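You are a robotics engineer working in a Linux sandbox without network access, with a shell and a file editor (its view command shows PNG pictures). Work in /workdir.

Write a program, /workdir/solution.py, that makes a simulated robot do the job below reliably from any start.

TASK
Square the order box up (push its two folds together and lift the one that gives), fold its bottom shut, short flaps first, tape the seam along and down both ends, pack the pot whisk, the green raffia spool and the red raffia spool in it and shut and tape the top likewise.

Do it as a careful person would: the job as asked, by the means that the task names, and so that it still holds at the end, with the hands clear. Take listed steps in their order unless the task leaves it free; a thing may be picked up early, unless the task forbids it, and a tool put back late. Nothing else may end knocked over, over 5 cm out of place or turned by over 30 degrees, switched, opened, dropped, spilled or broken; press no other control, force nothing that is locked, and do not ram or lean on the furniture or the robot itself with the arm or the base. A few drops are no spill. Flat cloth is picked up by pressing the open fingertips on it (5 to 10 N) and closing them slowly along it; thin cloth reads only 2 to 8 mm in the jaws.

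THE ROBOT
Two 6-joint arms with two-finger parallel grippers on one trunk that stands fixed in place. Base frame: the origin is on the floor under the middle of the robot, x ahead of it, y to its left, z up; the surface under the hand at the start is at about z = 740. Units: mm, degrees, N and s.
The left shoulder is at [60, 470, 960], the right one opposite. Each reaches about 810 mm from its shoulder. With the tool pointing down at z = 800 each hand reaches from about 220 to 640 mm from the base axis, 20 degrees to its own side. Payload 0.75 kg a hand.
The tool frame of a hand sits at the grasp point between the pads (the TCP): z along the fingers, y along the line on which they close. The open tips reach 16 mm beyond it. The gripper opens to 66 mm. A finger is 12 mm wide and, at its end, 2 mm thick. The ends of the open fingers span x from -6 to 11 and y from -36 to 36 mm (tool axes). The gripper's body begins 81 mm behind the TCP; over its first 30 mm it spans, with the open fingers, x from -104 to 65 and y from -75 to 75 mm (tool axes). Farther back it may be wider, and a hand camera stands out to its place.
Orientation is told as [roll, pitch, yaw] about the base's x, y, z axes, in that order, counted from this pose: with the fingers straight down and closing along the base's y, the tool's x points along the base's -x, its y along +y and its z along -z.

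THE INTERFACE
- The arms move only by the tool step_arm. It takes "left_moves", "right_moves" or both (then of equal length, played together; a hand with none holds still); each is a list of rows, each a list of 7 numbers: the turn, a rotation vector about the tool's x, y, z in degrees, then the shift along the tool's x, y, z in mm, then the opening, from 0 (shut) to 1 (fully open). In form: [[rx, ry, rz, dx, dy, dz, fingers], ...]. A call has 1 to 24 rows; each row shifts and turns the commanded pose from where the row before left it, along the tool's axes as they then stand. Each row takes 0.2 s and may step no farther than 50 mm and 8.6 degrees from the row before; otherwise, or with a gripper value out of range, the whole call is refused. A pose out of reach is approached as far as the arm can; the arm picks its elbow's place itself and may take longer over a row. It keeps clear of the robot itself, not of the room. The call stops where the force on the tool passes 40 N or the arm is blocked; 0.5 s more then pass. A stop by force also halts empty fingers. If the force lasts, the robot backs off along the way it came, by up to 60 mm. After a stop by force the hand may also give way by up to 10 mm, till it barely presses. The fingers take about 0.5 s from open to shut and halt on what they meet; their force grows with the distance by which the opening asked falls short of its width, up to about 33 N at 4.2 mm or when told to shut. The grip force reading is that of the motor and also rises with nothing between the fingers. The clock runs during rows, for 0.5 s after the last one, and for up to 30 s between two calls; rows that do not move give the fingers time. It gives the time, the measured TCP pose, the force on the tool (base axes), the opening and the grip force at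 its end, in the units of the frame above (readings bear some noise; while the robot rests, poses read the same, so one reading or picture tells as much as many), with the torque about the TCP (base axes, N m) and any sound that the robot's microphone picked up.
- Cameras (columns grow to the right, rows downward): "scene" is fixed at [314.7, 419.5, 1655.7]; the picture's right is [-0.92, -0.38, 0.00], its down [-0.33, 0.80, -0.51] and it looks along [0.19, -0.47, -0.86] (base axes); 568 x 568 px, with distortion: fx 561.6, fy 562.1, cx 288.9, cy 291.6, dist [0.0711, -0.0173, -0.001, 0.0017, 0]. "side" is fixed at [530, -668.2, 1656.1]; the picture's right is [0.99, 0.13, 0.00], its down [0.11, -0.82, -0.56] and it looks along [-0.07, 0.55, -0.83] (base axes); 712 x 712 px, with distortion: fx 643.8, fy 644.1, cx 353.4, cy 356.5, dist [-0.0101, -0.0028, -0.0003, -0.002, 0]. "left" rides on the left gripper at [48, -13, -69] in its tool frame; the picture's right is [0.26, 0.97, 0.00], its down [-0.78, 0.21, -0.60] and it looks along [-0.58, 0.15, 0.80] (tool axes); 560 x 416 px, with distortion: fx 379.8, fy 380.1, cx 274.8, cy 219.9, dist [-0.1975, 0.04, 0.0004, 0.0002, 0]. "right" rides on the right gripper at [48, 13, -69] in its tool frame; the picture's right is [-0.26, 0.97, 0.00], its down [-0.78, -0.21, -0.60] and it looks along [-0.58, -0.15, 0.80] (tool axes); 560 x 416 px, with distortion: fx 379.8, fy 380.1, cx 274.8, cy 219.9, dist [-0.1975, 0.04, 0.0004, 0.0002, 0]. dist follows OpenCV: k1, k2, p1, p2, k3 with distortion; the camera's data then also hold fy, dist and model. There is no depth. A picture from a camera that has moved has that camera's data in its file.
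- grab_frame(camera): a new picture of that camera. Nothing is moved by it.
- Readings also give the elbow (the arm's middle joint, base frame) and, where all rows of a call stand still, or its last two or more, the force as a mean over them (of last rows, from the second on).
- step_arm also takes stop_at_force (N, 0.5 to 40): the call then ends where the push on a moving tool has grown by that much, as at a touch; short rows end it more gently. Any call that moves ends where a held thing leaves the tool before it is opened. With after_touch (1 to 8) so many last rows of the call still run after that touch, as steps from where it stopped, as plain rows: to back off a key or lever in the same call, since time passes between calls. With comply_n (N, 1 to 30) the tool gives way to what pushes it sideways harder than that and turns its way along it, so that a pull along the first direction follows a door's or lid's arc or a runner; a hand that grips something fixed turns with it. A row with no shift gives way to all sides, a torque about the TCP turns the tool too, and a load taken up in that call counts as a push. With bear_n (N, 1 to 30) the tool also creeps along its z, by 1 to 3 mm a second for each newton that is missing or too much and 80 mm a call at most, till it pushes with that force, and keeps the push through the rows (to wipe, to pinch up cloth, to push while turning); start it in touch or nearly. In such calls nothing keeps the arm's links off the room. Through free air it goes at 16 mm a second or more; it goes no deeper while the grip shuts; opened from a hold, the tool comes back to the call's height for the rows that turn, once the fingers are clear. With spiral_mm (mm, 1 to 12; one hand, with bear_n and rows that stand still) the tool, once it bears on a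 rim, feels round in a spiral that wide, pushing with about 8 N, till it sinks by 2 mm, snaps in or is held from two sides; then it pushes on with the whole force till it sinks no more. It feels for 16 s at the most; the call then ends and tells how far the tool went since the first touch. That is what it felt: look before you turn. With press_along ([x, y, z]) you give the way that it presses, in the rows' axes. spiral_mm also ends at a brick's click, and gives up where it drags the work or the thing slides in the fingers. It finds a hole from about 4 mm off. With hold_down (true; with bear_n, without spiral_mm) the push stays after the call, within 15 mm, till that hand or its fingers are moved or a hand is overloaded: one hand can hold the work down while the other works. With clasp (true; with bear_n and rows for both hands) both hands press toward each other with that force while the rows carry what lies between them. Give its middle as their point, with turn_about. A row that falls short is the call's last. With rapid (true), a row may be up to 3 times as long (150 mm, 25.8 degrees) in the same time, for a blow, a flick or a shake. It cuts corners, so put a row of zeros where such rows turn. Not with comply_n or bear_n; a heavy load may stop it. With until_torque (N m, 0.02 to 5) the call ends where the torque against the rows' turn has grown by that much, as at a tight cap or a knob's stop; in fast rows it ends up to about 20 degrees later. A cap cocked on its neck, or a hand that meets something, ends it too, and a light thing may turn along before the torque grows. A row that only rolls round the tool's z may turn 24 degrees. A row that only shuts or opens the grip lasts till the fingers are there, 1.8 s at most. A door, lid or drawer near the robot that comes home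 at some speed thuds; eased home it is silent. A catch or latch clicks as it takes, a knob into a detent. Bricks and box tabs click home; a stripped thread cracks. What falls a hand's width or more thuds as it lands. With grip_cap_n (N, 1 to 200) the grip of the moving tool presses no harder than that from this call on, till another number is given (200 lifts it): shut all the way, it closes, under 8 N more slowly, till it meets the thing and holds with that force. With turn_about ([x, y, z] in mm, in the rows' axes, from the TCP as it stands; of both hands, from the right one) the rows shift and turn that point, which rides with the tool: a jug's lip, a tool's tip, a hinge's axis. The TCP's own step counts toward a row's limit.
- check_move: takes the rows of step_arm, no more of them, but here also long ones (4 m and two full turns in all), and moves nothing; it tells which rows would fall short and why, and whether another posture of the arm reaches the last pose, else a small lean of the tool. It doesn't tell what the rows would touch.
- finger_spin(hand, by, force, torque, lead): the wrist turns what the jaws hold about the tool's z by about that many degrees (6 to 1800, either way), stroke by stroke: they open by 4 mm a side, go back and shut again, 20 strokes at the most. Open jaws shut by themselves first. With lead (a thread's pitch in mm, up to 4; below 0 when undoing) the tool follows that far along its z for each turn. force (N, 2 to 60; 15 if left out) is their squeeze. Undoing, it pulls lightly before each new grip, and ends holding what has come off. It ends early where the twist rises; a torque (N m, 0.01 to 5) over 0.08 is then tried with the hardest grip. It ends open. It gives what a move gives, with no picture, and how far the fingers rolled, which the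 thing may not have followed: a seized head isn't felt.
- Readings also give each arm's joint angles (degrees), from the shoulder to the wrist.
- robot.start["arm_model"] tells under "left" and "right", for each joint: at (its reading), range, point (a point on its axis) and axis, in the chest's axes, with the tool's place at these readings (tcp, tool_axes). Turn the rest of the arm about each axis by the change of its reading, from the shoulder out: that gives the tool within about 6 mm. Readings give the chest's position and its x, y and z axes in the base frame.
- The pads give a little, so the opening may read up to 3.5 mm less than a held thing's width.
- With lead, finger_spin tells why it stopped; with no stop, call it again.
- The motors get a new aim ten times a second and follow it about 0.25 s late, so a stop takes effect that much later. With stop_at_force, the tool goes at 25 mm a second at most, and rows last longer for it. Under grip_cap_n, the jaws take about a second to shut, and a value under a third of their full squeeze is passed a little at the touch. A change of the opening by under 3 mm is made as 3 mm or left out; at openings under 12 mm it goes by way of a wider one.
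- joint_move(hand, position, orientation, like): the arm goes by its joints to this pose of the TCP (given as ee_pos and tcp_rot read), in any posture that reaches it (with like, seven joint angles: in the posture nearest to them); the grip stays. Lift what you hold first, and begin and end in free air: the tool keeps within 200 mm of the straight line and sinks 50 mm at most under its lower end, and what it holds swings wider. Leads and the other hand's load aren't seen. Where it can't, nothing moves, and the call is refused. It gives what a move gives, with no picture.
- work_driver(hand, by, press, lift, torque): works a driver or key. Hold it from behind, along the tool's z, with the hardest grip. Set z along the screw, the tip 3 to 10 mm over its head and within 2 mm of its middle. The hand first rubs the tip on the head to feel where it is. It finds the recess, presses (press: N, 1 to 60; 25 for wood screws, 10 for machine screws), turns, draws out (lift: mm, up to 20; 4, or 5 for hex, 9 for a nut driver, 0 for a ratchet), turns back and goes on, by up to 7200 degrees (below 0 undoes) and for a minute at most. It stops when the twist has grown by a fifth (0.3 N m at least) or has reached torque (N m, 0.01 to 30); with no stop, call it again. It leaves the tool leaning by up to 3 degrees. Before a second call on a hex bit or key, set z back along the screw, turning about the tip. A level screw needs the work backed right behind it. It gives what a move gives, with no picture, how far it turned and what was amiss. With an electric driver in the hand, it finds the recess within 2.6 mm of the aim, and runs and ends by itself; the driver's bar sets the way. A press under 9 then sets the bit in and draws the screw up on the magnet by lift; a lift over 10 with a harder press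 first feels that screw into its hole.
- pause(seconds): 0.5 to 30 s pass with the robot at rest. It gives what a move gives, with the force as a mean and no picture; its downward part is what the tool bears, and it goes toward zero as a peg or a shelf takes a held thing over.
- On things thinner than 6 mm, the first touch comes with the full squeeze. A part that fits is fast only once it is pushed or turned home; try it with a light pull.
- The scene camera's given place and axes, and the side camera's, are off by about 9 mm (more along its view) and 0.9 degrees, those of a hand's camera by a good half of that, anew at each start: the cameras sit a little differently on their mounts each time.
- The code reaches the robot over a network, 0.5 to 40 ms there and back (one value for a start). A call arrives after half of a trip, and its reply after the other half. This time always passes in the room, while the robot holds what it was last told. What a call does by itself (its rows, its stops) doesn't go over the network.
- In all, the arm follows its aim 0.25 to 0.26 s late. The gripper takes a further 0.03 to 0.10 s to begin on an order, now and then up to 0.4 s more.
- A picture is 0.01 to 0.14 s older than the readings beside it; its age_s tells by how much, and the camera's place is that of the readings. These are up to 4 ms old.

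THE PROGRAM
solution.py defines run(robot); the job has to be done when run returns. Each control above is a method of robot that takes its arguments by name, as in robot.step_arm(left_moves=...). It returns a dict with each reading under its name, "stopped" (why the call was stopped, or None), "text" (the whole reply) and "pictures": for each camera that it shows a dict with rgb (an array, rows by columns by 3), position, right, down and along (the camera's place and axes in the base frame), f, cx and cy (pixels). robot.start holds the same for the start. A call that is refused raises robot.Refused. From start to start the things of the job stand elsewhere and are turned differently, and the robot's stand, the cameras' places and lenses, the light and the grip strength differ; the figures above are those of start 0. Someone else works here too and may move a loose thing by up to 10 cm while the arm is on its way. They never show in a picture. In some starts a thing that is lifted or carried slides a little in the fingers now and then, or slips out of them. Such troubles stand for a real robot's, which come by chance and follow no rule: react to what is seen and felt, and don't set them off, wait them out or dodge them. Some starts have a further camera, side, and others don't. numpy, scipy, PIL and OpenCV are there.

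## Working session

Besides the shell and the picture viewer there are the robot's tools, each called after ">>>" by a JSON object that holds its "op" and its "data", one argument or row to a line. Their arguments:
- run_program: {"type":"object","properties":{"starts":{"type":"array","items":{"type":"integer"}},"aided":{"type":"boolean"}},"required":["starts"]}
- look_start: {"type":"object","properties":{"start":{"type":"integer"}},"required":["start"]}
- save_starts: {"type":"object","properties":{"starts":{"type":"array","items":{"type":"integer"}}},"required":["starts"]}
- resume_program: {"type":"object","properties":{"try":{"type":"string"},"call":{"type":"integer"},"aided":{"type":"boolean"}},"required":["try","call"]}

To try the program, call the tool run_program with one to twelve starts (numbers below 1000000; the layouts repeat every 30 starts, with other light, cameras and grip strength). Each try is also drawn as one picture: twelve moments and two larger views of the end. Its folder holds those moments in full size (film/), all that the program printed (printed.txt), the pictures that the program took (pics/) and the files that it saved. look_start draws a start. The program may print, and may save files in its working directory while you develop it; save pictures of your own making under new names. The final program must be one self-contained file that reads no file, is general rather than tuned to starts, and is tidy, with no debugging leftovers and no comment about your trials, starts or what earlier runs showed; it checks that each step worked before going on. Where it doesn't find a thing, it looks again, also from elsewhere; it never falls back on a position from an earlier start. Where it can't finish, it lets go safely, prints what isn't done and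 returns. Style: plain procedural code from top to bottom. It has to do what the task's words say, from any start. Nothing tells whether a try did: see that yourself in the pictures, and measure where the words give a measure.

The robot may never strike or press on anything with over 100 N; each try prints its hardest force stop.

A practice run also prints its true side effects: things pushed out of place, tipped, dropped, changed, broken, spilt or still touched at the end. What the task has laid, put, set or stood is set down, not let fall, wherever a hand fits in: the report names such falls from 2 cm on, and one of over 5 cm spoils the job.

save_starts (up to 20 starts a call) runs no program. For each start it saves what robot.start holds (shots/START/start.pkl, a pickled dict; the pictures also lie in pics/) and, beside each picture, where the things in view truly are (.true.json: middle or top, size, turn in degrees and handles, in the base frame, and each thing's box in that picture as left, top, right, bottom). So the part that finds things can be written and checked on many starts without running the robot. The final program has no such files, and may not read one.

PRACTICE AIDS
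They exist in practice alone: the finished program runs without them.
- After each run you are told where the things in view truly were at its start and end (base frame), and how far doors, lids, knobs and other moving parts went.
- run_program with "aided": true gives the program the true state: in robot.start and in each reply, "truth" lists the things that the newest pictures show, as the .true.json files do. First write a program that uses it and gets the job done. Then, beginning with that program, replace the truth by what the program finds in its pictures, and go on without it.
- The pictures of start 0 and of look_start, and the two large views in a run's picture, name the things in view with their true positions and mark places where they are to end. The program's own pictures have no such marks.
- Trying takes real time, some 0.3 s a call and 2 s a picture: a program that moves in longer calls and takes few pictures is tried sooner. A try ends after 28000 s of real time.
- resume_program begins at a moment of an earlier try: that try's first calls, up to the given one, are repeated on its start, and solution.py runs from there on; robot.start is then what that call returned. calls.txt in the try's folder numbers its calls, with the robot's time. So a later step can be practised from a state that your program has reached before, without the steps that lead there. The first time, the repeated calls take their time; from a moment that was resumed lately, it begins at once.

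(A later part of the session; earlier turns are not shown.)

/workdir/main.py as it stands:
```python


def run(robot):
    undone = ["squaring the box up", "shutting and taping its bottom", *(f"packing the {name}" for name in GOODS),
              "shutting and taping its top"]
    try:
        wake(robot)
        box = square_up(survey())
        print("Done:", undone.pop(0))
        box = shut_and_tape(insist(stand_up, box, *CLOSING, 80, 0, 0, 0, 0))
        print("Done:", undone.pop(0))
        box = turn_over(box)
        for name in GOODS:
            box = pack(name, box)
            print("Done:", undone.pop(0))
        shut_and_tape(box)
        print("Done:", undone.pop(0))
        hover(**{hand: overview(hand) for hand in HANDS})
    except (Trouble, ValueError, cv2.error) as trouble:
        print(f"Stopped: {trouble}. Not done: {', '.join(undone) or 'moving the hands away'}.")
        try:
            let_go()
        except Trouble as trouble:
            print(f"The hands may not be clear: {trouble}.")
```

View /workdir/v/a.png

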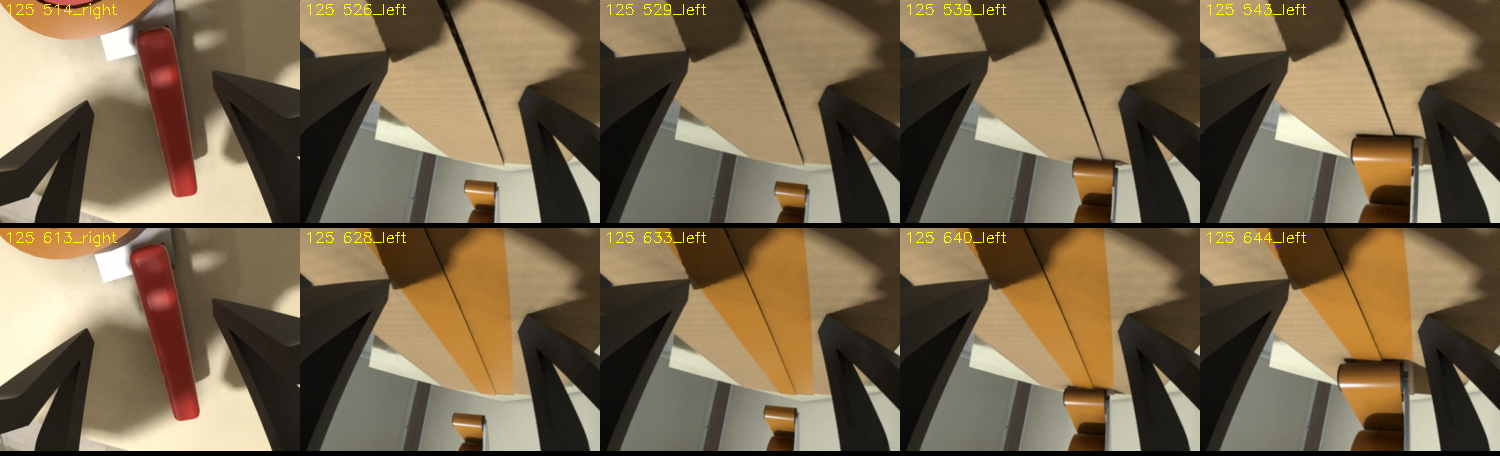

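```bash
cd /workdir; cat mk; wc -l core.py see.py steps.py main.py; uptime
```

```text
#!/bin/bash
cd /workdir; cat core.py "$@" > solution.py; python3 -m py_compile solution.py
  339 core.py
  353 see.py
  712 steps.py
   24 main.py
 1428 total
 10:15:13 up 20:32,  0 users,  load average: 0.00, 0.00, 0.00
```

```bash
cd /workdir; cat core.py
```

```text
"""Squares up the order box, shuts and tapes its bottom, packs it, and shuts and tapes its top.

Units are mm, degrees and N. Places are in the robot's base frame.
"""
import re

import cv2
import numpy as np
from scipy import ndimage
from scipy.optimize import least_squares
from scipy.spatial.transform import Rotation

HANDS = ("left", "right")
X, Y, Z = np.eye(3)
ZERO = np.zeros(3)
TABLE, ALOFT = 740.0, 1065.0

# The arms: six joints each, from the shoulder to the wrist.
SHOULDER = {"left": np.array([60.0, 470, 960]), "right": np.array([60.0, -470, 960])}
MIRROR = {"left": -1, "right": 1}
LOWEST = np.array([-173, -102, 4, -173, -103, -173])
HIGHEST = np.array([173, 69, 176, 173, 124, 173])
STIFFNESS = np.array([1.2, 5.5, 5.0, 1.2, 1.7, 1.2])  # N m per degree
FASTEST = np.array([9, 7, 7, 14, 12, 14])  # degrees a row
WRIST, REACH = 199.7, 588
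TIP = np.array([4, 0, 15.5])
DOWN = np.diag([-1.0, 1, -1])

arm = {}    # per hand: the pose last commanded and what it was meant to achieve
state = {}  # the robot, its latest reply and what is known of the things
# How far each camera is shifted and turned on its mount, and how far each joint lies from its reading.
errors = {"left": np.zeros(12), "right": np.zeros(12), "scene": np.zeros(6)}


class Trouble(Exception):
    """A step could not be done."""


# ---------------------------------------------------------------- geometry

def vec(*parts):
    return np.array(parts, float)


def unit(v):
    return np.asarray(v, float) / np.linalg.norm(v)


def sin(degrees):
    return np.sin(np.radians(degrees))


def cos(degrees):
    return np.cos(np.radians(degrees))


def wrap(degrees, period=360):
    return (degrees + period / 2) % period - period / 2


def heading(degrees):
    return vec(cos(degrees), sin(degrees), 0)


def bearing(v):
    return np.degrees(np.arctan2(v[1], v[0]))


def spin(v):
    """The rotation matrix of a rotation vector."""
    return cv2.Rodrigues(np.radians(v))[0]


def rotvec(R):
    return Rotation.from_matrix(R).as_rotvec(degrees=True)


def axes(z, x):
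    """Axes with this z, and with x as near to the given one as can be."""
    z = unit(z)
    x = unit(x - z * (x @ z))
    return np.column_stack([x, np.cross(z, x), z])


def leaning(toward, degrees, x=None):
    """A tool that points down with its wrist leaning that way; its camera is on the side x."""
    return axes(-Z * cos(degrees) - toward * sin(degrees), toward if x is None else x)


def forward(hand, q):
    """The tool's place and axes at these joint angles."""
    side = MIRROR[hand]
    R = spin(Z * side * q[0]) @ spin(Y * q[1])
    p = SHOULDER[hand] + R @ vec(60, 0, 300)
    R = R @ spin(Y * q[2])
    p = p + R[:, 2] * 300
    R = R @ spin(Z * side * q[3]) @ spin(Y * q[4]) @ spin(Z * side * q[5])
    return p + R[:, 2] * WRIST, R


def stretch(hand, p, R):
    """The distance from the shoulder to the wrist; the arm is straight at 606."""
    return np.linalg.norm(p - R[:, 2] * WRIST - SHOULDER[hand])


def eased(hand, point, R, at):
    """The pose with the tool's point `at` at `point`, leaning toward the shoulder if the reach needs that."""
    wrist, shoulder = -R @ (at + Z * WRIST), SHOULDER[hand] - point
    near, far = np.linalg.norm(wrist), np.linalg.norm(shoulder)
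    if far > near + REACH:
        raise Trouble(f"{np.round(point)} is out of the {hand} hand's reach")
    if np.linalg.norm(wrist - shoulder) > REACH:
        angle = np.arccos(wrist @ shoulder / (near * far)) - np.arccos((near ** 2 + far ** 2 - REACH ** 2) / (2 * near * far))
        R = spin(unit(np.cross(wrist, shoulder)) * np.degrees(angle)) @ R
    return point - R @ at, R


def inverse(hand, p, R, near=None):
    """The joint angles for a pose, in the posture nearest to the given one or else with the wrist bent down."""
    w = p - R[:, 2] * WRIST - SHOULDER[hand]
    far, upper, side = np.linalg.norm(w), np.hypot(60, 300), MIRROR[hand]
    far = min(far, 604)
    slope = np.degrees(np.arctan2(np.hypot(w[0], w[1]), w[2]))
    lift = slope - np.degrees(np.arccos((upper ** 2 + far ** 2 - 9e4) / (2 * upper * far))) - 11.31
    fore = slope + np.degrees(np.arccos((9e4 + far ** 2 - upper ** 2) / (600 * far)))
    M = (spin(Z * bearing(w)) @ spin(Y * fore)).T @ R
    roll, twist = bearing(M[:, 2]), bearing((-M[2, 0], M[2, 1]))
    bend = np.degrees(np.arccos(np.clip(M[2, 2], -1, 1)))
    both = [vec(side * bearing(w), lift, fore - lift, side * wrap(roll + flip), bend * cos(flip),
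                side * wrap(twist + flip)) for flip in (0, 180)]
    if near is None:
        return both[int(abs(both[0][3]) > 140)]
    return min(both, key=lambda q: np.abs(q - near)[3:].sum())


def jacobian(hand, q):
    p, R = forward(hand, q)
    moved = [forward(hand, q + step) for step in np.eye(6) * 0.01]
    return np.array([np.r_[(p2 - p) / 1000, np.radians(rotvec(R2 @ R.T))] for p2, R2 in moved]).T / np.radians(0.01)


# ---------------------------------------------------------------- moving soft arms

def call(control, **arguments):
    try:
        reply = getattr(state["robot"], control)(**arguments)
    except state["robot"].Refused as refusal:
        raise Trouble(f"{control} was refused: {refusal}") from refusal
    if "time_s" in reply:
        state["reply"] = reply
    return reply


def reading(hand):
    """The tool's place and axes, and the joint angles, as the motors tell them."""
    reply = state["reply"]
    p, R = vec(*reply[hand + "_ee_pos"]), Rotation.from_euler("xyz", reply[hand + "_tcp_rot"], True).as_matrix() @ DOWN
    return p, R, inverse(hand, p, R, np.delete(reply[hand + "_joint angles"], 2))


def joints(hand):
    return reading(hand)[2] + errors[hand][6:]


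def pose(hand):
    return forward(hand, joints(hand))


def fingertip(hand, at=TIP):
    p, R = pose(hand)
    return p + R @ at


def gap(hand):
    return state["reply"][hand + "_grip_width"]


def aim(point, R, push=ZERO, at=TIP, grip=None, loads=()):
    """A waypoint: the tool's point `at` is at `point` and pushes with `push`, while it also bears `loads`."""
    wrench = sum(np.r_[force, np.cross(R @ where / 1000, force)] for force, where in ((push, at), *loads))
    return {"point": point, "R": R, "at": at, "wrench": wrench, "grip": grip}


def aimed(hand, shift=ZERO, grip=None):
    """A waypoint, without any push, where the hand is now meant to be or that far from there."""
    p, R = forward(hand, arm[hand]["q"])
    return aim(p + R @ TIP + shift, R, grip=grip)


def above(way, height=ALOFT):
    """The waypoint without its push, and raised to that height."""
    return {**way, "point": vec(*way["point"][:2], max(height, way["point"][2])), "wrench": np.zeros(6)}


def forget(hand):
    """Takes the measured pose for the commanded one, as the robot does after a stop."""
    arm[hand].update(sent=reading(hand)[:2], q=joints(hand), wrench=np.zeros(6), slip=np.zeros(6))


def command(hand, q, wrench, slip):
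    """The pose to ask for, so that the joints reach q against their friction and a load."""
    p, R = forward(hand, q)
    out = np.hypot(*(p - R[:, 2] * WRIST - SHOULDER[hand])[:2]) / 1000
    lead = vec(0.08, 0.3 + 0.62 * out, 0.43, 0.18, 0.23, 0.16) * slip + vec(0, 0.35 - 1.3 * out, 0, 0, 0, 0)
    return forward(hand, q - errors[hand][6:] + lead + arm[hand]["trim"] + jacobian(hand, q).T @ wrench / STIFFNESS)


def leg(hand, start, ahead, count):
    """That many rows from one state of an arm straight to the first of the waypoints ahead."""
    goal = ahead[0]
    (p, R), at = forward(hand, start["q"]), goal["at"]
    p_end, R_end = eased(hand, goal["point"], goal["R"], at)
    swing, turn = inverse(hand, p_end, R_end) - start["q"], rotvec(R.T @ R_end)
    rows = [start]
    for part in np.arange(1, count + 1) / count:
        last, rough = rows[-1], start["q"] + swing * part
        turned = forward(hand, rough)[1] if np.abs(swing[3:]).max() > 80 else R @ spin(turn * part)
        q = inverse(hand, *eased(hand, (p + R @ at) * (1 - part) + goal["point"] * part, turned, at), rough)
        q = np.clip(q, LOWEST + errors[hand][6:], HIGHEST + errors[hand][6:])
        wrench = start["wrench"] + (goal["wrench"] - start["wrench"]) * part
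        slip = np.clip(last["slip"] + (q - last["q"]) * 4, -1, 1)
        grip = last["grip"] if goal["grip"] is None else goal["grip"]
        rows.append({"q": q, "wrench": wrench, "slip": slip, "grip": grip, "ahead": ahead,
                     "sent": command(hand, q, wrench, slip)})
    return rows[1:]


def steps(start, rows):
    """The rows as step_arm takes them."""
    out = []
    for before, row in zip([start] + rows, rows):
        (p, R), (p2, R2) = before["sent"], row["sent"]
        out.append([float(value) for value in (*rotvec(R.T @ R2), *(R.T @ (p2 - p)), row["grip"])])
    return out


def play(plan, **options):
    """Sends planned rows. Returns the row in which the robot stopped, if it did."""
    for first in range(0, len(next(iter(plan.values()))), 24):
        part = {hand: rows[first:first + 24] for hand, rows in plan.items()}
        reply = call("step_arm", **{hand + "_moves": steps(arm[hand], rows) for hand, rows in part.items()}, **options)
        stop = re.search(r"stopped in row (\d+)", reply["text"])
        done = min(max(int(stop[1]), 1), 24) if stop else 24
        for hand, rows in part.items():
            arm[hand].update(rows[:done][-1])
        if reply["stopped"]:
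            for hand in HANDS:
                forget(hand)
            if "left the tool" in reply["text"]:
                raise Trouble("a held thing has slipped out of the fingers")
            return {hand: rows[:done][-1] for hand, rows in part.items()}
    return None


def route(ways, step, turn):
    """The rows that take the hands through their waypoints together."""
    plan = {hand: [arm[hand]] for hand in ways}
    for index in range(max(map(len, ways.values()))):
        count = 2
        for _ in range(8):
            legs = {hand: leg(hand, plan[hand][-1], way[min(index, len(way) - 1):], count) for hand, way in ways.items()}
            rows = np.array([steps(plan[hand][-1], legs[hand]) for hand in ways])
            turns, shifts = np.linalg.norm(rows[..., :3], axis=2), np.linalg.norm(rows[..., 3:6], axis=2)
            bends = np.abs(np.diff([[row["q"] for row in legs[hand]] for hand in ways], axis=1))
            excess = max(turns.max() / 8.4, shifts.max() / 48, turns[:, -1].max() / turn, shifts[:, -1].max() / step,
                         (bends.max(axis=(0, 1)) / FASTEST).max())
            if excess <= 1:
                break
            count = min(int(count * excess) + 1, 120)
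        else:
            raise Trouble("no smooth way for the arm")
        for hand in ways:
            plan[hand] += legs[hand]
    return {hand: rows[1:] for hand, rows in plan.items()}


def move(step=30, turn=7, **ways):
    """Takes one hand or both through their waypoints, `step` mm and `turn` degrees a row at most.

    A stop relaxes both arms, so both then go on to their waypoints, more slowly."""
    ways = {hand: way if isinstance(way, list) else [way] for hand, way in ways.items()}
    for pace in (1, 0.5, 0.3):
        stopped = play(route(ways, step * pace, turn * pace))
        if not stopped:
            return
        ways = {hand: stopped.get(hand, arm[hand])["ahead"] for hand in HANDS}
    raise Trouble("an arm is blocked")


def both(pairs, **options):
    move(left=[pair[0] for pair in pairs], right=[pair[1] for pair in pairs], **options)


def rise(*hands):
    """Lifts the hands straight up, clear of everything."""
    move(**{hand: above(aimed(hand)) for hand in hands})


def hover(height=ALOFT, **ways):
    """Takes hands up and over to above their waypoints."""
    move(**{hand: [above(aimed(hand), height), above(way, height)] for hand, way in ways.items()})


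def fingers(grip_cap_n=None, **openings):
    """Sets the opening of one hand or both, in mm, and waits for the fingers."""
    play({hand: [{**arm[hand], "grip": min(width / 66, 1.0)}] for hand, width in openings.items()},
         **({"grip_cap_n": grip_cap_n} if grip_cap_n else {}))


def settle(*hands):
    """In free air, trims the command till the hands are read where they are meant to be."""
    for _ in range(3):
        plan = {}
        for hand in hands:
            own = arm[hand]
            miss = own["q"] - joints(hand)
            if np.linalg.norm(forward(hand, own["q"])[0] - pose(hand)[0]) > 2 and np.abs(miss).max() < 4:
                own["trim"] = np.clip(own["trim"] + np.clip(miss, -1.2, 1.2), -2.5, 2.5)
                slip = np.clip(own["slip"] + miss * 4, -1, 1)
                plan[hand] = [{"slip": slip, "grip": own["grip"], "sent": command(hand, own["q"], own["wrench"], slip)}]
        if not plan:
            return
        play(plan)


def wake(robot):
    """Gives each arm a known command, a little above where it stands."""
    state.update(robot=robot, reply=robot.start, table={}, places={}, home=None,
                 borrowed=False, worked=False, taped=False, turned=False)
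    for hand in HANDS:
        p, R, _ = reading(hand)
        p, R = eased(hand, p + Z * 25, R, ZERO)
        call("joint_move", hand=hand, position=p.tolist(), like=state["reply"][hand + "_joint angles"],
             orientation=Rotation.from_matrix(R @ DOWN).as_euler("xyz", True).tolist())
        arm[hand] = {"grip": 1.0, "trim": np.zeros(6)}
        forget(hand)
        arm[hand].update(sent=(p, R), ahead=[aimed(hand)])
```

```bash
cd /workdir; cat main.py; sed -n 1,330p steps.py
```

```text
def run(robot):
    undone = ["squaring the box up", "shutting and taping its bottom", *(f"packing the {name}" for name in GOODS),
              "shutting and taping its top"]
    try:
        wake(robot)
        box = square_up(survey())
        print("Done:", undone.pop(0))
        box = shut_and_tape(insist(stand_up, box, *CLOSING, 80, 0, 0, 0, 0))
        print("Done:", undone.pop(0))
        box = turn_over(box)
        for name in GOODS:
            box = pack(name, box)
            print("Done:", undone.pop(0))
        shut_and_tape(box)
        print("Done:", undone.pop(0))
        hover(**{hand: overview(hand) for hand in HANDS})
    except (Trouble, ValueError, cv2.error) as trouble:
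        print(f"Stopped: {trouble}. Not done: {', '.join(undone) or 'moving the hands away'}.")
        try:
            let_go()
        except Trouble as trouble:
            print(f"The hands may not be clear: {trouble}.")


# ---------------------------------------------------------------- taking and setting down loose things

def footprint(name, place):
    """Points along the middle of a good, which is about 25 mm wide on each side of them."""
    length = 100 if name == "pot whisk" else 0
    return place[:2] + np.outer(np.linspace(-length, length, 9), heading(place[-1])[:2])


def room(name, points):
    """How far these points are from the middles of the other goods on the table."""
    others = [footprint(other, state["places"][other]) for other in GOODS if other != name and other in state["places"]]
    return min([np.linalg.norm(points[:, None] - other, axis=2).min() for other in others], default=1e3)


def grasp(name, place, high=0):
    """A waypoint for the open hand on a thing at this place, or that far above."""
    point, back = vec(*place[:2], TABLE + high), bearing(SHOULDER["left"][:2] - place[:2])
    if name not in GOODS:
        return raised_handle(place, 0, high) if name == "tape gun" else raised_handle(place, 0, high - 6, REAR, 180)
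    if len(place) == 3:
        return aim(point + Z * 17, leaning(Y, 9, heading(back + wrap(place[2] - back, 180))))

    def crowding(twist):
        return abs(twist) / 10 - min(room(name, place + np.outer((-45, 45), heading(back + twist + 90)[:2])), 50)
    return aim(point + Z * 34, leaning(heading(back + min(range(-90, 91, 15), key=crowding)), 10))


def peer_at(name):
    """Takes a close look at a thing and notes its place; seeks it first if need be. Tells whether it is found."""
    hand, places = handler(name), state["places"]
    if name not in places and seek(name):
        return False
    known = places.pop(name)
    way = grasp(name, known, 125)
    aside = {"tape gun": 150, "upturned tape gun": 0}.get(name, 50 if len(known) == 2 else 110)
    way.update(point=way["point"] + way["R"][:, 0] * aside, grip=1)
    hover(**{hand: way})
    move(**{hand: way})
    views = [look(hand)]
    guesses = [guess for guess in (known, recognise(views, name)[1]) if guess is not None and np.hypot(*guess[:2] - known[:2]) < 150]
    score, place = best(views, THINGS[name][0], guesses, (12, 12, 6))
    if score > 0.35:
        places[name] = place
    return name in places


def reach_for(name):
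    """Puts the open fingers round a thing. Looks again on the way, as it may have been moved."""
    hand, places = handler(name), state["places"]
    for _ in range(4):
        if peer_at(name):
            move(**{hand: grasp(name, places[name], 55)})
            if best([look(hand)], THINGS[name][0], [places[name]], (4, 4, 2))[0] > 0.35:
                settle(hand)
                move(**{hand: grasp(name, places[name])}, step=14)
                return
    raise Trouble(f"the {name} is not to be found")


def holding(hand):
    return arm[hand]["grip"] == 0 and gap(hand) > 12


def pick(name, grip_cap_n=200):
    """Grips a thing. Returns the place where it lies."""
    hand = handler(name)
    reach_for(name)
    place = state["places"].pop(name)
    fingers(grip_cap_n, **{hand: 0})
    if not holding(hand):
        raise Trouble(f"the fingers have missed the {name}")
    arm[hand]["picked"] = aimed(hand)
    return place


def let_go():
    """Sets down what the hands hold, and lifts them clear."""
    for _ in range(3):
        try:
            for hand in HANDS:
                if 1 < gap(hand) <= 12:
                    fingers(**{hand: 66})
            move(**{hand: above(aimed(hand), 1200 if hand == "right" and holding(hand) else ALOFT) for hand in HANDS})
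            if holding("right"):
                return_gun()
            if holding("left"):
                hover(left=arm["left"]["picked"])
                move(left=arm["left"]["picked"], step=12)
                fingers(left=66)
            return rise(*HANDS)
        except Trouble as trouble:
            print(f"let_go: {trouble}")
    raise Trouble("the hands can't be got clear")


def tried(action, *arguments):
    """Does an action, or lets go if that goes wrong. Tells which."""
    try:
        action(*arguments)
        return True
    except Trouble as trouble:
        print(f"{action.__name__}: {trouble}")
        let_go()
        return False


def carry(name, goal):
    """Moves a good to another place on the table, no higher than it has to."""
    start, held = pick(name), aimed("left")
    swing = wrap(goal[2] - start[2], 180) if name == "pot whisk" else 0
    path = [footprint(name, np.r_[start[:2] + (goal[:2] - start[:2]) * part, start[-1] + swing * part])
            for part in np.linspace(0, 1, 12)]
    lift = Z * (16 if room(name, np.vstack(path)) > 62 else 72)
    end = aim(vec(*goal[:2], held["point"][2] + 2), spin(Z * swing) @ held["R"])
    move(left=[aimed("left", lift), {**end, "point": end["point"] + lift}], step=20)
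    settle("left")
    move(left=end, step=10)
    fingers(left=66)
    move(left=aimed("left", Z * 70), step=15)


def clear_goods(limit):
    """Sets the goods aside beyond this y: the whisk in one row, and the spools in its way in the next."""
    places = state["places"]
    for _ in range(10):
        missing = seek(*GOODS)
        if missing:
            raise Trouble(f"the {missing[0]} is not to be found")
        inside = {name: limit + 12 - footprint(name, places[name])[:, 1].min() for name in GOODS}
        spools = [name for name in GOODS[1:] if inside[name] > (-85 if inside["pot whisk"] > 0 else min(limit - 178, -13))]
        if spools:
            name = min(spools, key=inside.get)
            spots = [vec(x, limit + y) for x in range(335, 590, 10) for y in (118, 138)]
            spot = min(spots, key=lambda spot: np.linalg.norm(spot - places[name][:2]) / 20 - min(room(name, spot[None]), 90))
            tried(carry, name, spot)
        elif inside["pot whisk"] > 0:
            tried(carry, "pot whisk", vec(455, limit + 38, 0))
        else:
            return
    raise Trouble("the goods can't be set aside")


# ---------------------------------------------------------------- squaring the box up

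FLAT = 7  # a box with a smaller corner angle counts as flat


def slide(box, goal):
    """Slides the flat box under the fingertips; under the right hand's alone while the left can't reach it."""
    near = np.linalg.norm(box[:2] - heading(box[2])[:2] * 185 - SHOULDER["left"][:2]) < 625
    spots = {"left": -185, "right": 110} if near else {"right": 0}

    def press(place, high, force):
        points = {hand: vec(*place[:2], TABLE + 10 + high) + heading(place[2]) * along for hand, along in spots.items()}
        return {hand: aim(point, leaning(heading(bearing(SHOULDER[hand] - point)), 4), -Z * force, grip=0)
                for hand, point in points.items()}
    goal = goal if near else np.r_[goal[:2] + (-12, 18), box[2]]
    hover(**press(box, 0, 0))
    move(**press(box, 25, 0))
    move(**press(box, 0, 7), step=8)
    move(**press(goal, 0, 7), step=12)
    move(**press(goal, 60, 0))


def make_room(box):
    """Brings the flat box where both hands reach its folds, with the goods and the tape gun out of their way."""
    if seek("tape gun"):
        raise Trouble("the tape gun is not to be found")
    gun = np.vstack([points for _, points in tape_gun(*state["places"]["tape gun"])])
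    goal = vec(425, max(box[1], -180), -93, 0)
    while True:
        along, across, _ = ((gun - vec(*goal[:2], 0)) @ spin(Z * goal[2])).T
        if along[abs(across) < 70].min(initial=1e3) > 290 and along[abs(across) < 160].min(initial=1e3) > 250:
            break
        goal[1] += 5
    clear_goods(max(goal[1] + 290, 135))
    for attempt in range(5):
        box = find_box(box)
        if np.all(np.abs(box - goal)[:3] < (13, 15, 3.5)) or attempt == 4:
            return box
        tried(slide, box[:3], goal[:3])
        box = goal


def push_folds(box, height, force):
    """Pushes the folds together on their hinge lines and, if the right one gives, lifts it well past square."""
    u, v, flat = heading(box[2]), heading(box[2] + 90), box[3] < FLAT
    left, right = (vec(*box[:2], TABLE) + side * u * (153 + 75 * cos(box[3])) - v * 10 for side in (-1, 1))
    brace, lifter, edge = leaning(-u, 17, -u), leaning(u, 15, -v), TIP - Y * 33
    right[2] += 0 if flat else 150 * sin(box[3])
    hover(left=aim(left, brace, grip=0), right=aim(right, lifter, at=edge, grip=1))
    move(left=aim(left + Z * 15, brace), right=aim(right + Z * 15, lifter, at=edge))
    settle(*HANDS)
    move(left=aim(left - Z * 4, brace, -Z * 2), right=aim(right - Z * 4, lifter, -Z * 5 * flat, at=edge), step=6)
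    left[2], level = fingertip("left")[2], fingertip("right", edge)[2] + height
    for _ in range(10 * flat):
        miss = level - fingertip("right", edge)[2]
        if abs(miss) < 0.6:
            break
        right[2] += miss * 0.5
        move(right=aim(right, lifter, at=edge), step=6)
    radius = (right - SHOULDER["right"]) * (X + Y)
    swing = spin(Z * np.degrees(30 / (np.cross(radius, Z) @ u)))  # the first joint alone turns, so the height stays
    right += swing @ radius - radius
    pushes = (0, 5, 13) if flat else (0, 2, 4)
    move(left=[aim(left, brace, u * push * 0.8 - Z * (2 + push / 3)) for push in pushes],
         right=[aim(right, swing @ lifter, -u * push, at=edge) for push in pushes], step=7)
    left, right = fingertip("left"), fingertip("right", edge)
    span, hinge = np.linalg.norm(right - left), right - (u * 150 + Z * 5 if flat else (u * cos(box[3]) + Z * sin(box[3])) * 150)
    wanting = np.clip(165 - room(None, left[None, :2]), 0, 85)

    def folds(angle, inward, down, share=0, out=0):
        """The left hand leans back from the rising wall, and first shifts as far from the goods as that needs.

        The right hand comes nearly upright, so that its other finger holds the box down on the table."""
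        tilt, shift, upright = max(17, angle - 47), wanting * share, np.clip((angle - 60) / 30, 0, 1)
        fold = hinge + u * (150 * cos(angle) + shift) + Z * (150 * sin(angle) + out - 4 * upright)
        return (aim(left + u * shift + Z * (tilt - 17) / 11, leaning(-u, tilt, -u), u * inward * 0.85 - Z * (2 if share else 6)),
                aim(fold, leaning(u, 15 - 8 * upright, -v), -u * inward - Z * down, at=edge))
    if flat:
        if span < 405:
            return
        both([folds(8, 13, -1), folds(8, force, 0), folds(10, force, 0)], step=5)
        call("pause", seconds=1)
        both([folds(20, force - 3, 2), folds(34, 13, 2)], step=7)
        shortened = span - np.linalg.norm(fingertip("right", edge) - fingertip("left"))
        if shortened < 9:
            both([folds(4, 10, 0), folds(2, 0, 0)], step=10)
            move(left=aimed("left", Z * 10 - u * 12), right=aimed("right", u * 12))
        if not 9 <= shortened < 45:
            return
    stages = ((36, 12, 2, 0.02), (46, 11, 2, 0.3), (57, 10, 3, 0.65), (68, 9, 4, 0.9), (80, 7, 7, 1), (94, 4, 13, 1))
    both([folds(*stage) for stage in stages if stage[0] > box[3]], step=8)
    move(left=[aimed("left", Z * 8 - u * 15), aimed("left", Z * 170 - u * 50)])
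    move(right=[folds(*stage, 1)[1] for stage in ((103, 2, 13), (115, 1, 9), (130, 0, 7), (137, 0, 7))], step=8)
    call("pause", seconds=6)
    move(right=[folds(angle, 0, 0, 1, out)[1] for angle, out in ((125, 11), (105, 18), (90, 29), (90, 70))], step=12)


def square_up(box):
    """The fold gives only to a push near its hinge line, so each new try is at another height."""
    for height, force in ((8.5, 18), (7.2, 22), (9.8, 22), (8.2, 24), (6, 24), (9, 24), (11, 24)):
        box = make_room(box) if box[3] < FLAT else box
        tried(push_folds, box, height, force)
        box = find_box(*[(*(box[:2] + heading(box[2])[:2] * (75 * (cos(corner) - cos(box[3])) + shift)), box[2], corner)
                         for corner in (90, 65, 40, 18, 2) for shift in (35, 70, 0)])
        if box[3] > 82:
            return box
    raise Trouble("the folds do not give")


# ---------------------------------------------------------------- standing the box and shutting its upper end

CLOSING, TIPPING, PACKING = vec(385, -150, -48.5), vec(400, -140, -88), vec(378, -65, -88)  # the box's x, y and yaw
SLACK = vec(18, 18, 7, 5.5, 22, 22, 22, 22)
SPREAD = -40  # where the long flaps rest once they have been bent outward


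def insist(action, box, *wanted):
    """Does an action on the box till it is seen to have changed as wanted."""
    wanted, alike = vec(*wanted), len(wanted) == len(box)
    changed = np.flatnonzero(wanted != box) if alike else np.arange(0)
    halfway = [np.where(np.arange(8) == flap, box, wanted) for flap in changed if flap > 3]
    for _ in range(4):
        done = tried(action, box) or not alike
        box = find_box(wanted, box, *halfway)
        if done and len(box) == len(wanted) and np.all(abs(box - wanted)[changed] < SLACK[changed]):
            return box
    raise Trouble(f"{action.__name__} has not worked")


def opening(box):
    """The middle between the upper hinges of the standing box, and the ways along and across it."""
    return vec(*box[:2], TABLE + (125.5 if state["turned"] else 197)), heading(box[2]), heading(box[2] + 90)


def stand_up(box):
    """Takes the lying box by its upper near flap and stands it on its far end."""
    goal = PACKING if state["turned"] else CLOSING

    def hold(crease, u, lean, grip=None):
        return aim(crease + spin(u * lean) @ Z * 32, spin(u * lean) @ leaning(u, 0), Z * 1.5 * (grip is None), grip=grip)
    u, v = heading(box[2]), heading(box[2] + 90)
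    middle, u_end, v_end = opening(goal)
    crease = vec(*box[:2], TABLE + 5 + 150 * sin(box[3])) - v * 61 + u * 75 * cos(box[3])
    top, end = vec(375, goal[1] - 25, middle[2] + 75), middle + v_end * 77
    start = hold(crease - Z * 14 - v * 70, u, 65, grip=1)
    hover(left=overview("left"), right=start)
    move(right=start)
    settle("right")
    move(right=[hold(crease - Z * 14, u, 65, grip=1), hold(crease, u, 65, grip=1)], step=12)
    fingers(right=0)
    if gap("right") < 1:
        raise Trouble("the fingers have missed the flap")
    move(right=[hold(crease + (top - crease) * vec(0.3, 0.3, 0.6), u, 45), hold(top, unit(u + u_end), 22),
                hold(top, u_end, 3), hold(end + Z * 22, u_end, 3)], step=20)
    move(right=hold(end + Z * 2, u_end, 3), step=10)
    fingers(right=66)


def seat(box):
    """Pinches both short flaps of the standing box, trues its corners and sets it where it is to be shut."""
    def pinch(place, corner, high, grip=None):
        middle, u, _ = opening(place)
        across = heading(place[2] + corner)
        out = np.cross(across, Z)
        return [aim(middle + side * u * 139 + (Z * cos(14) + side * out * sin(14)) * 24 + Z * high,
                    leaning(side * out, 14, -across), grip=grip) for side in (-1, 1)]
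    start = pinch(box, box[3], 0, 1)
    hover(left=start[0], right=start[1])
    both([pinch(box, box[3], 75)])
    settle(*HANDS)
    both([start], step=15)
    fingers(left=0, right=0)
    both([pinch(box, box[3], 4), pinch(CLOSING, 90 if state["turned"] else 100, 4), pinch(CLOSING, 91, 0)], step=10, turn=4)
    fingers(left=66, right=66)


def fold_shorts(box):
    """Folds both short flaps in at once, so far beyond level that they spring back no higher."""
    middle, u, v = opening(box)

    def tips(inward, high, lean, push=ZERO[:2]):
        return [aim(middle + side * u * (137 - inward) + v * 10 + Z * (high - 4), spin(-u * 6) @ leaning(side * u, lean, -v),
                    -side * u * push[0] - Z * push[1], grip=0) for side in (-1, 1)]

    def arc(angle, radius, push, lean):
        way = vec(cos(angle), sin(angle))
```

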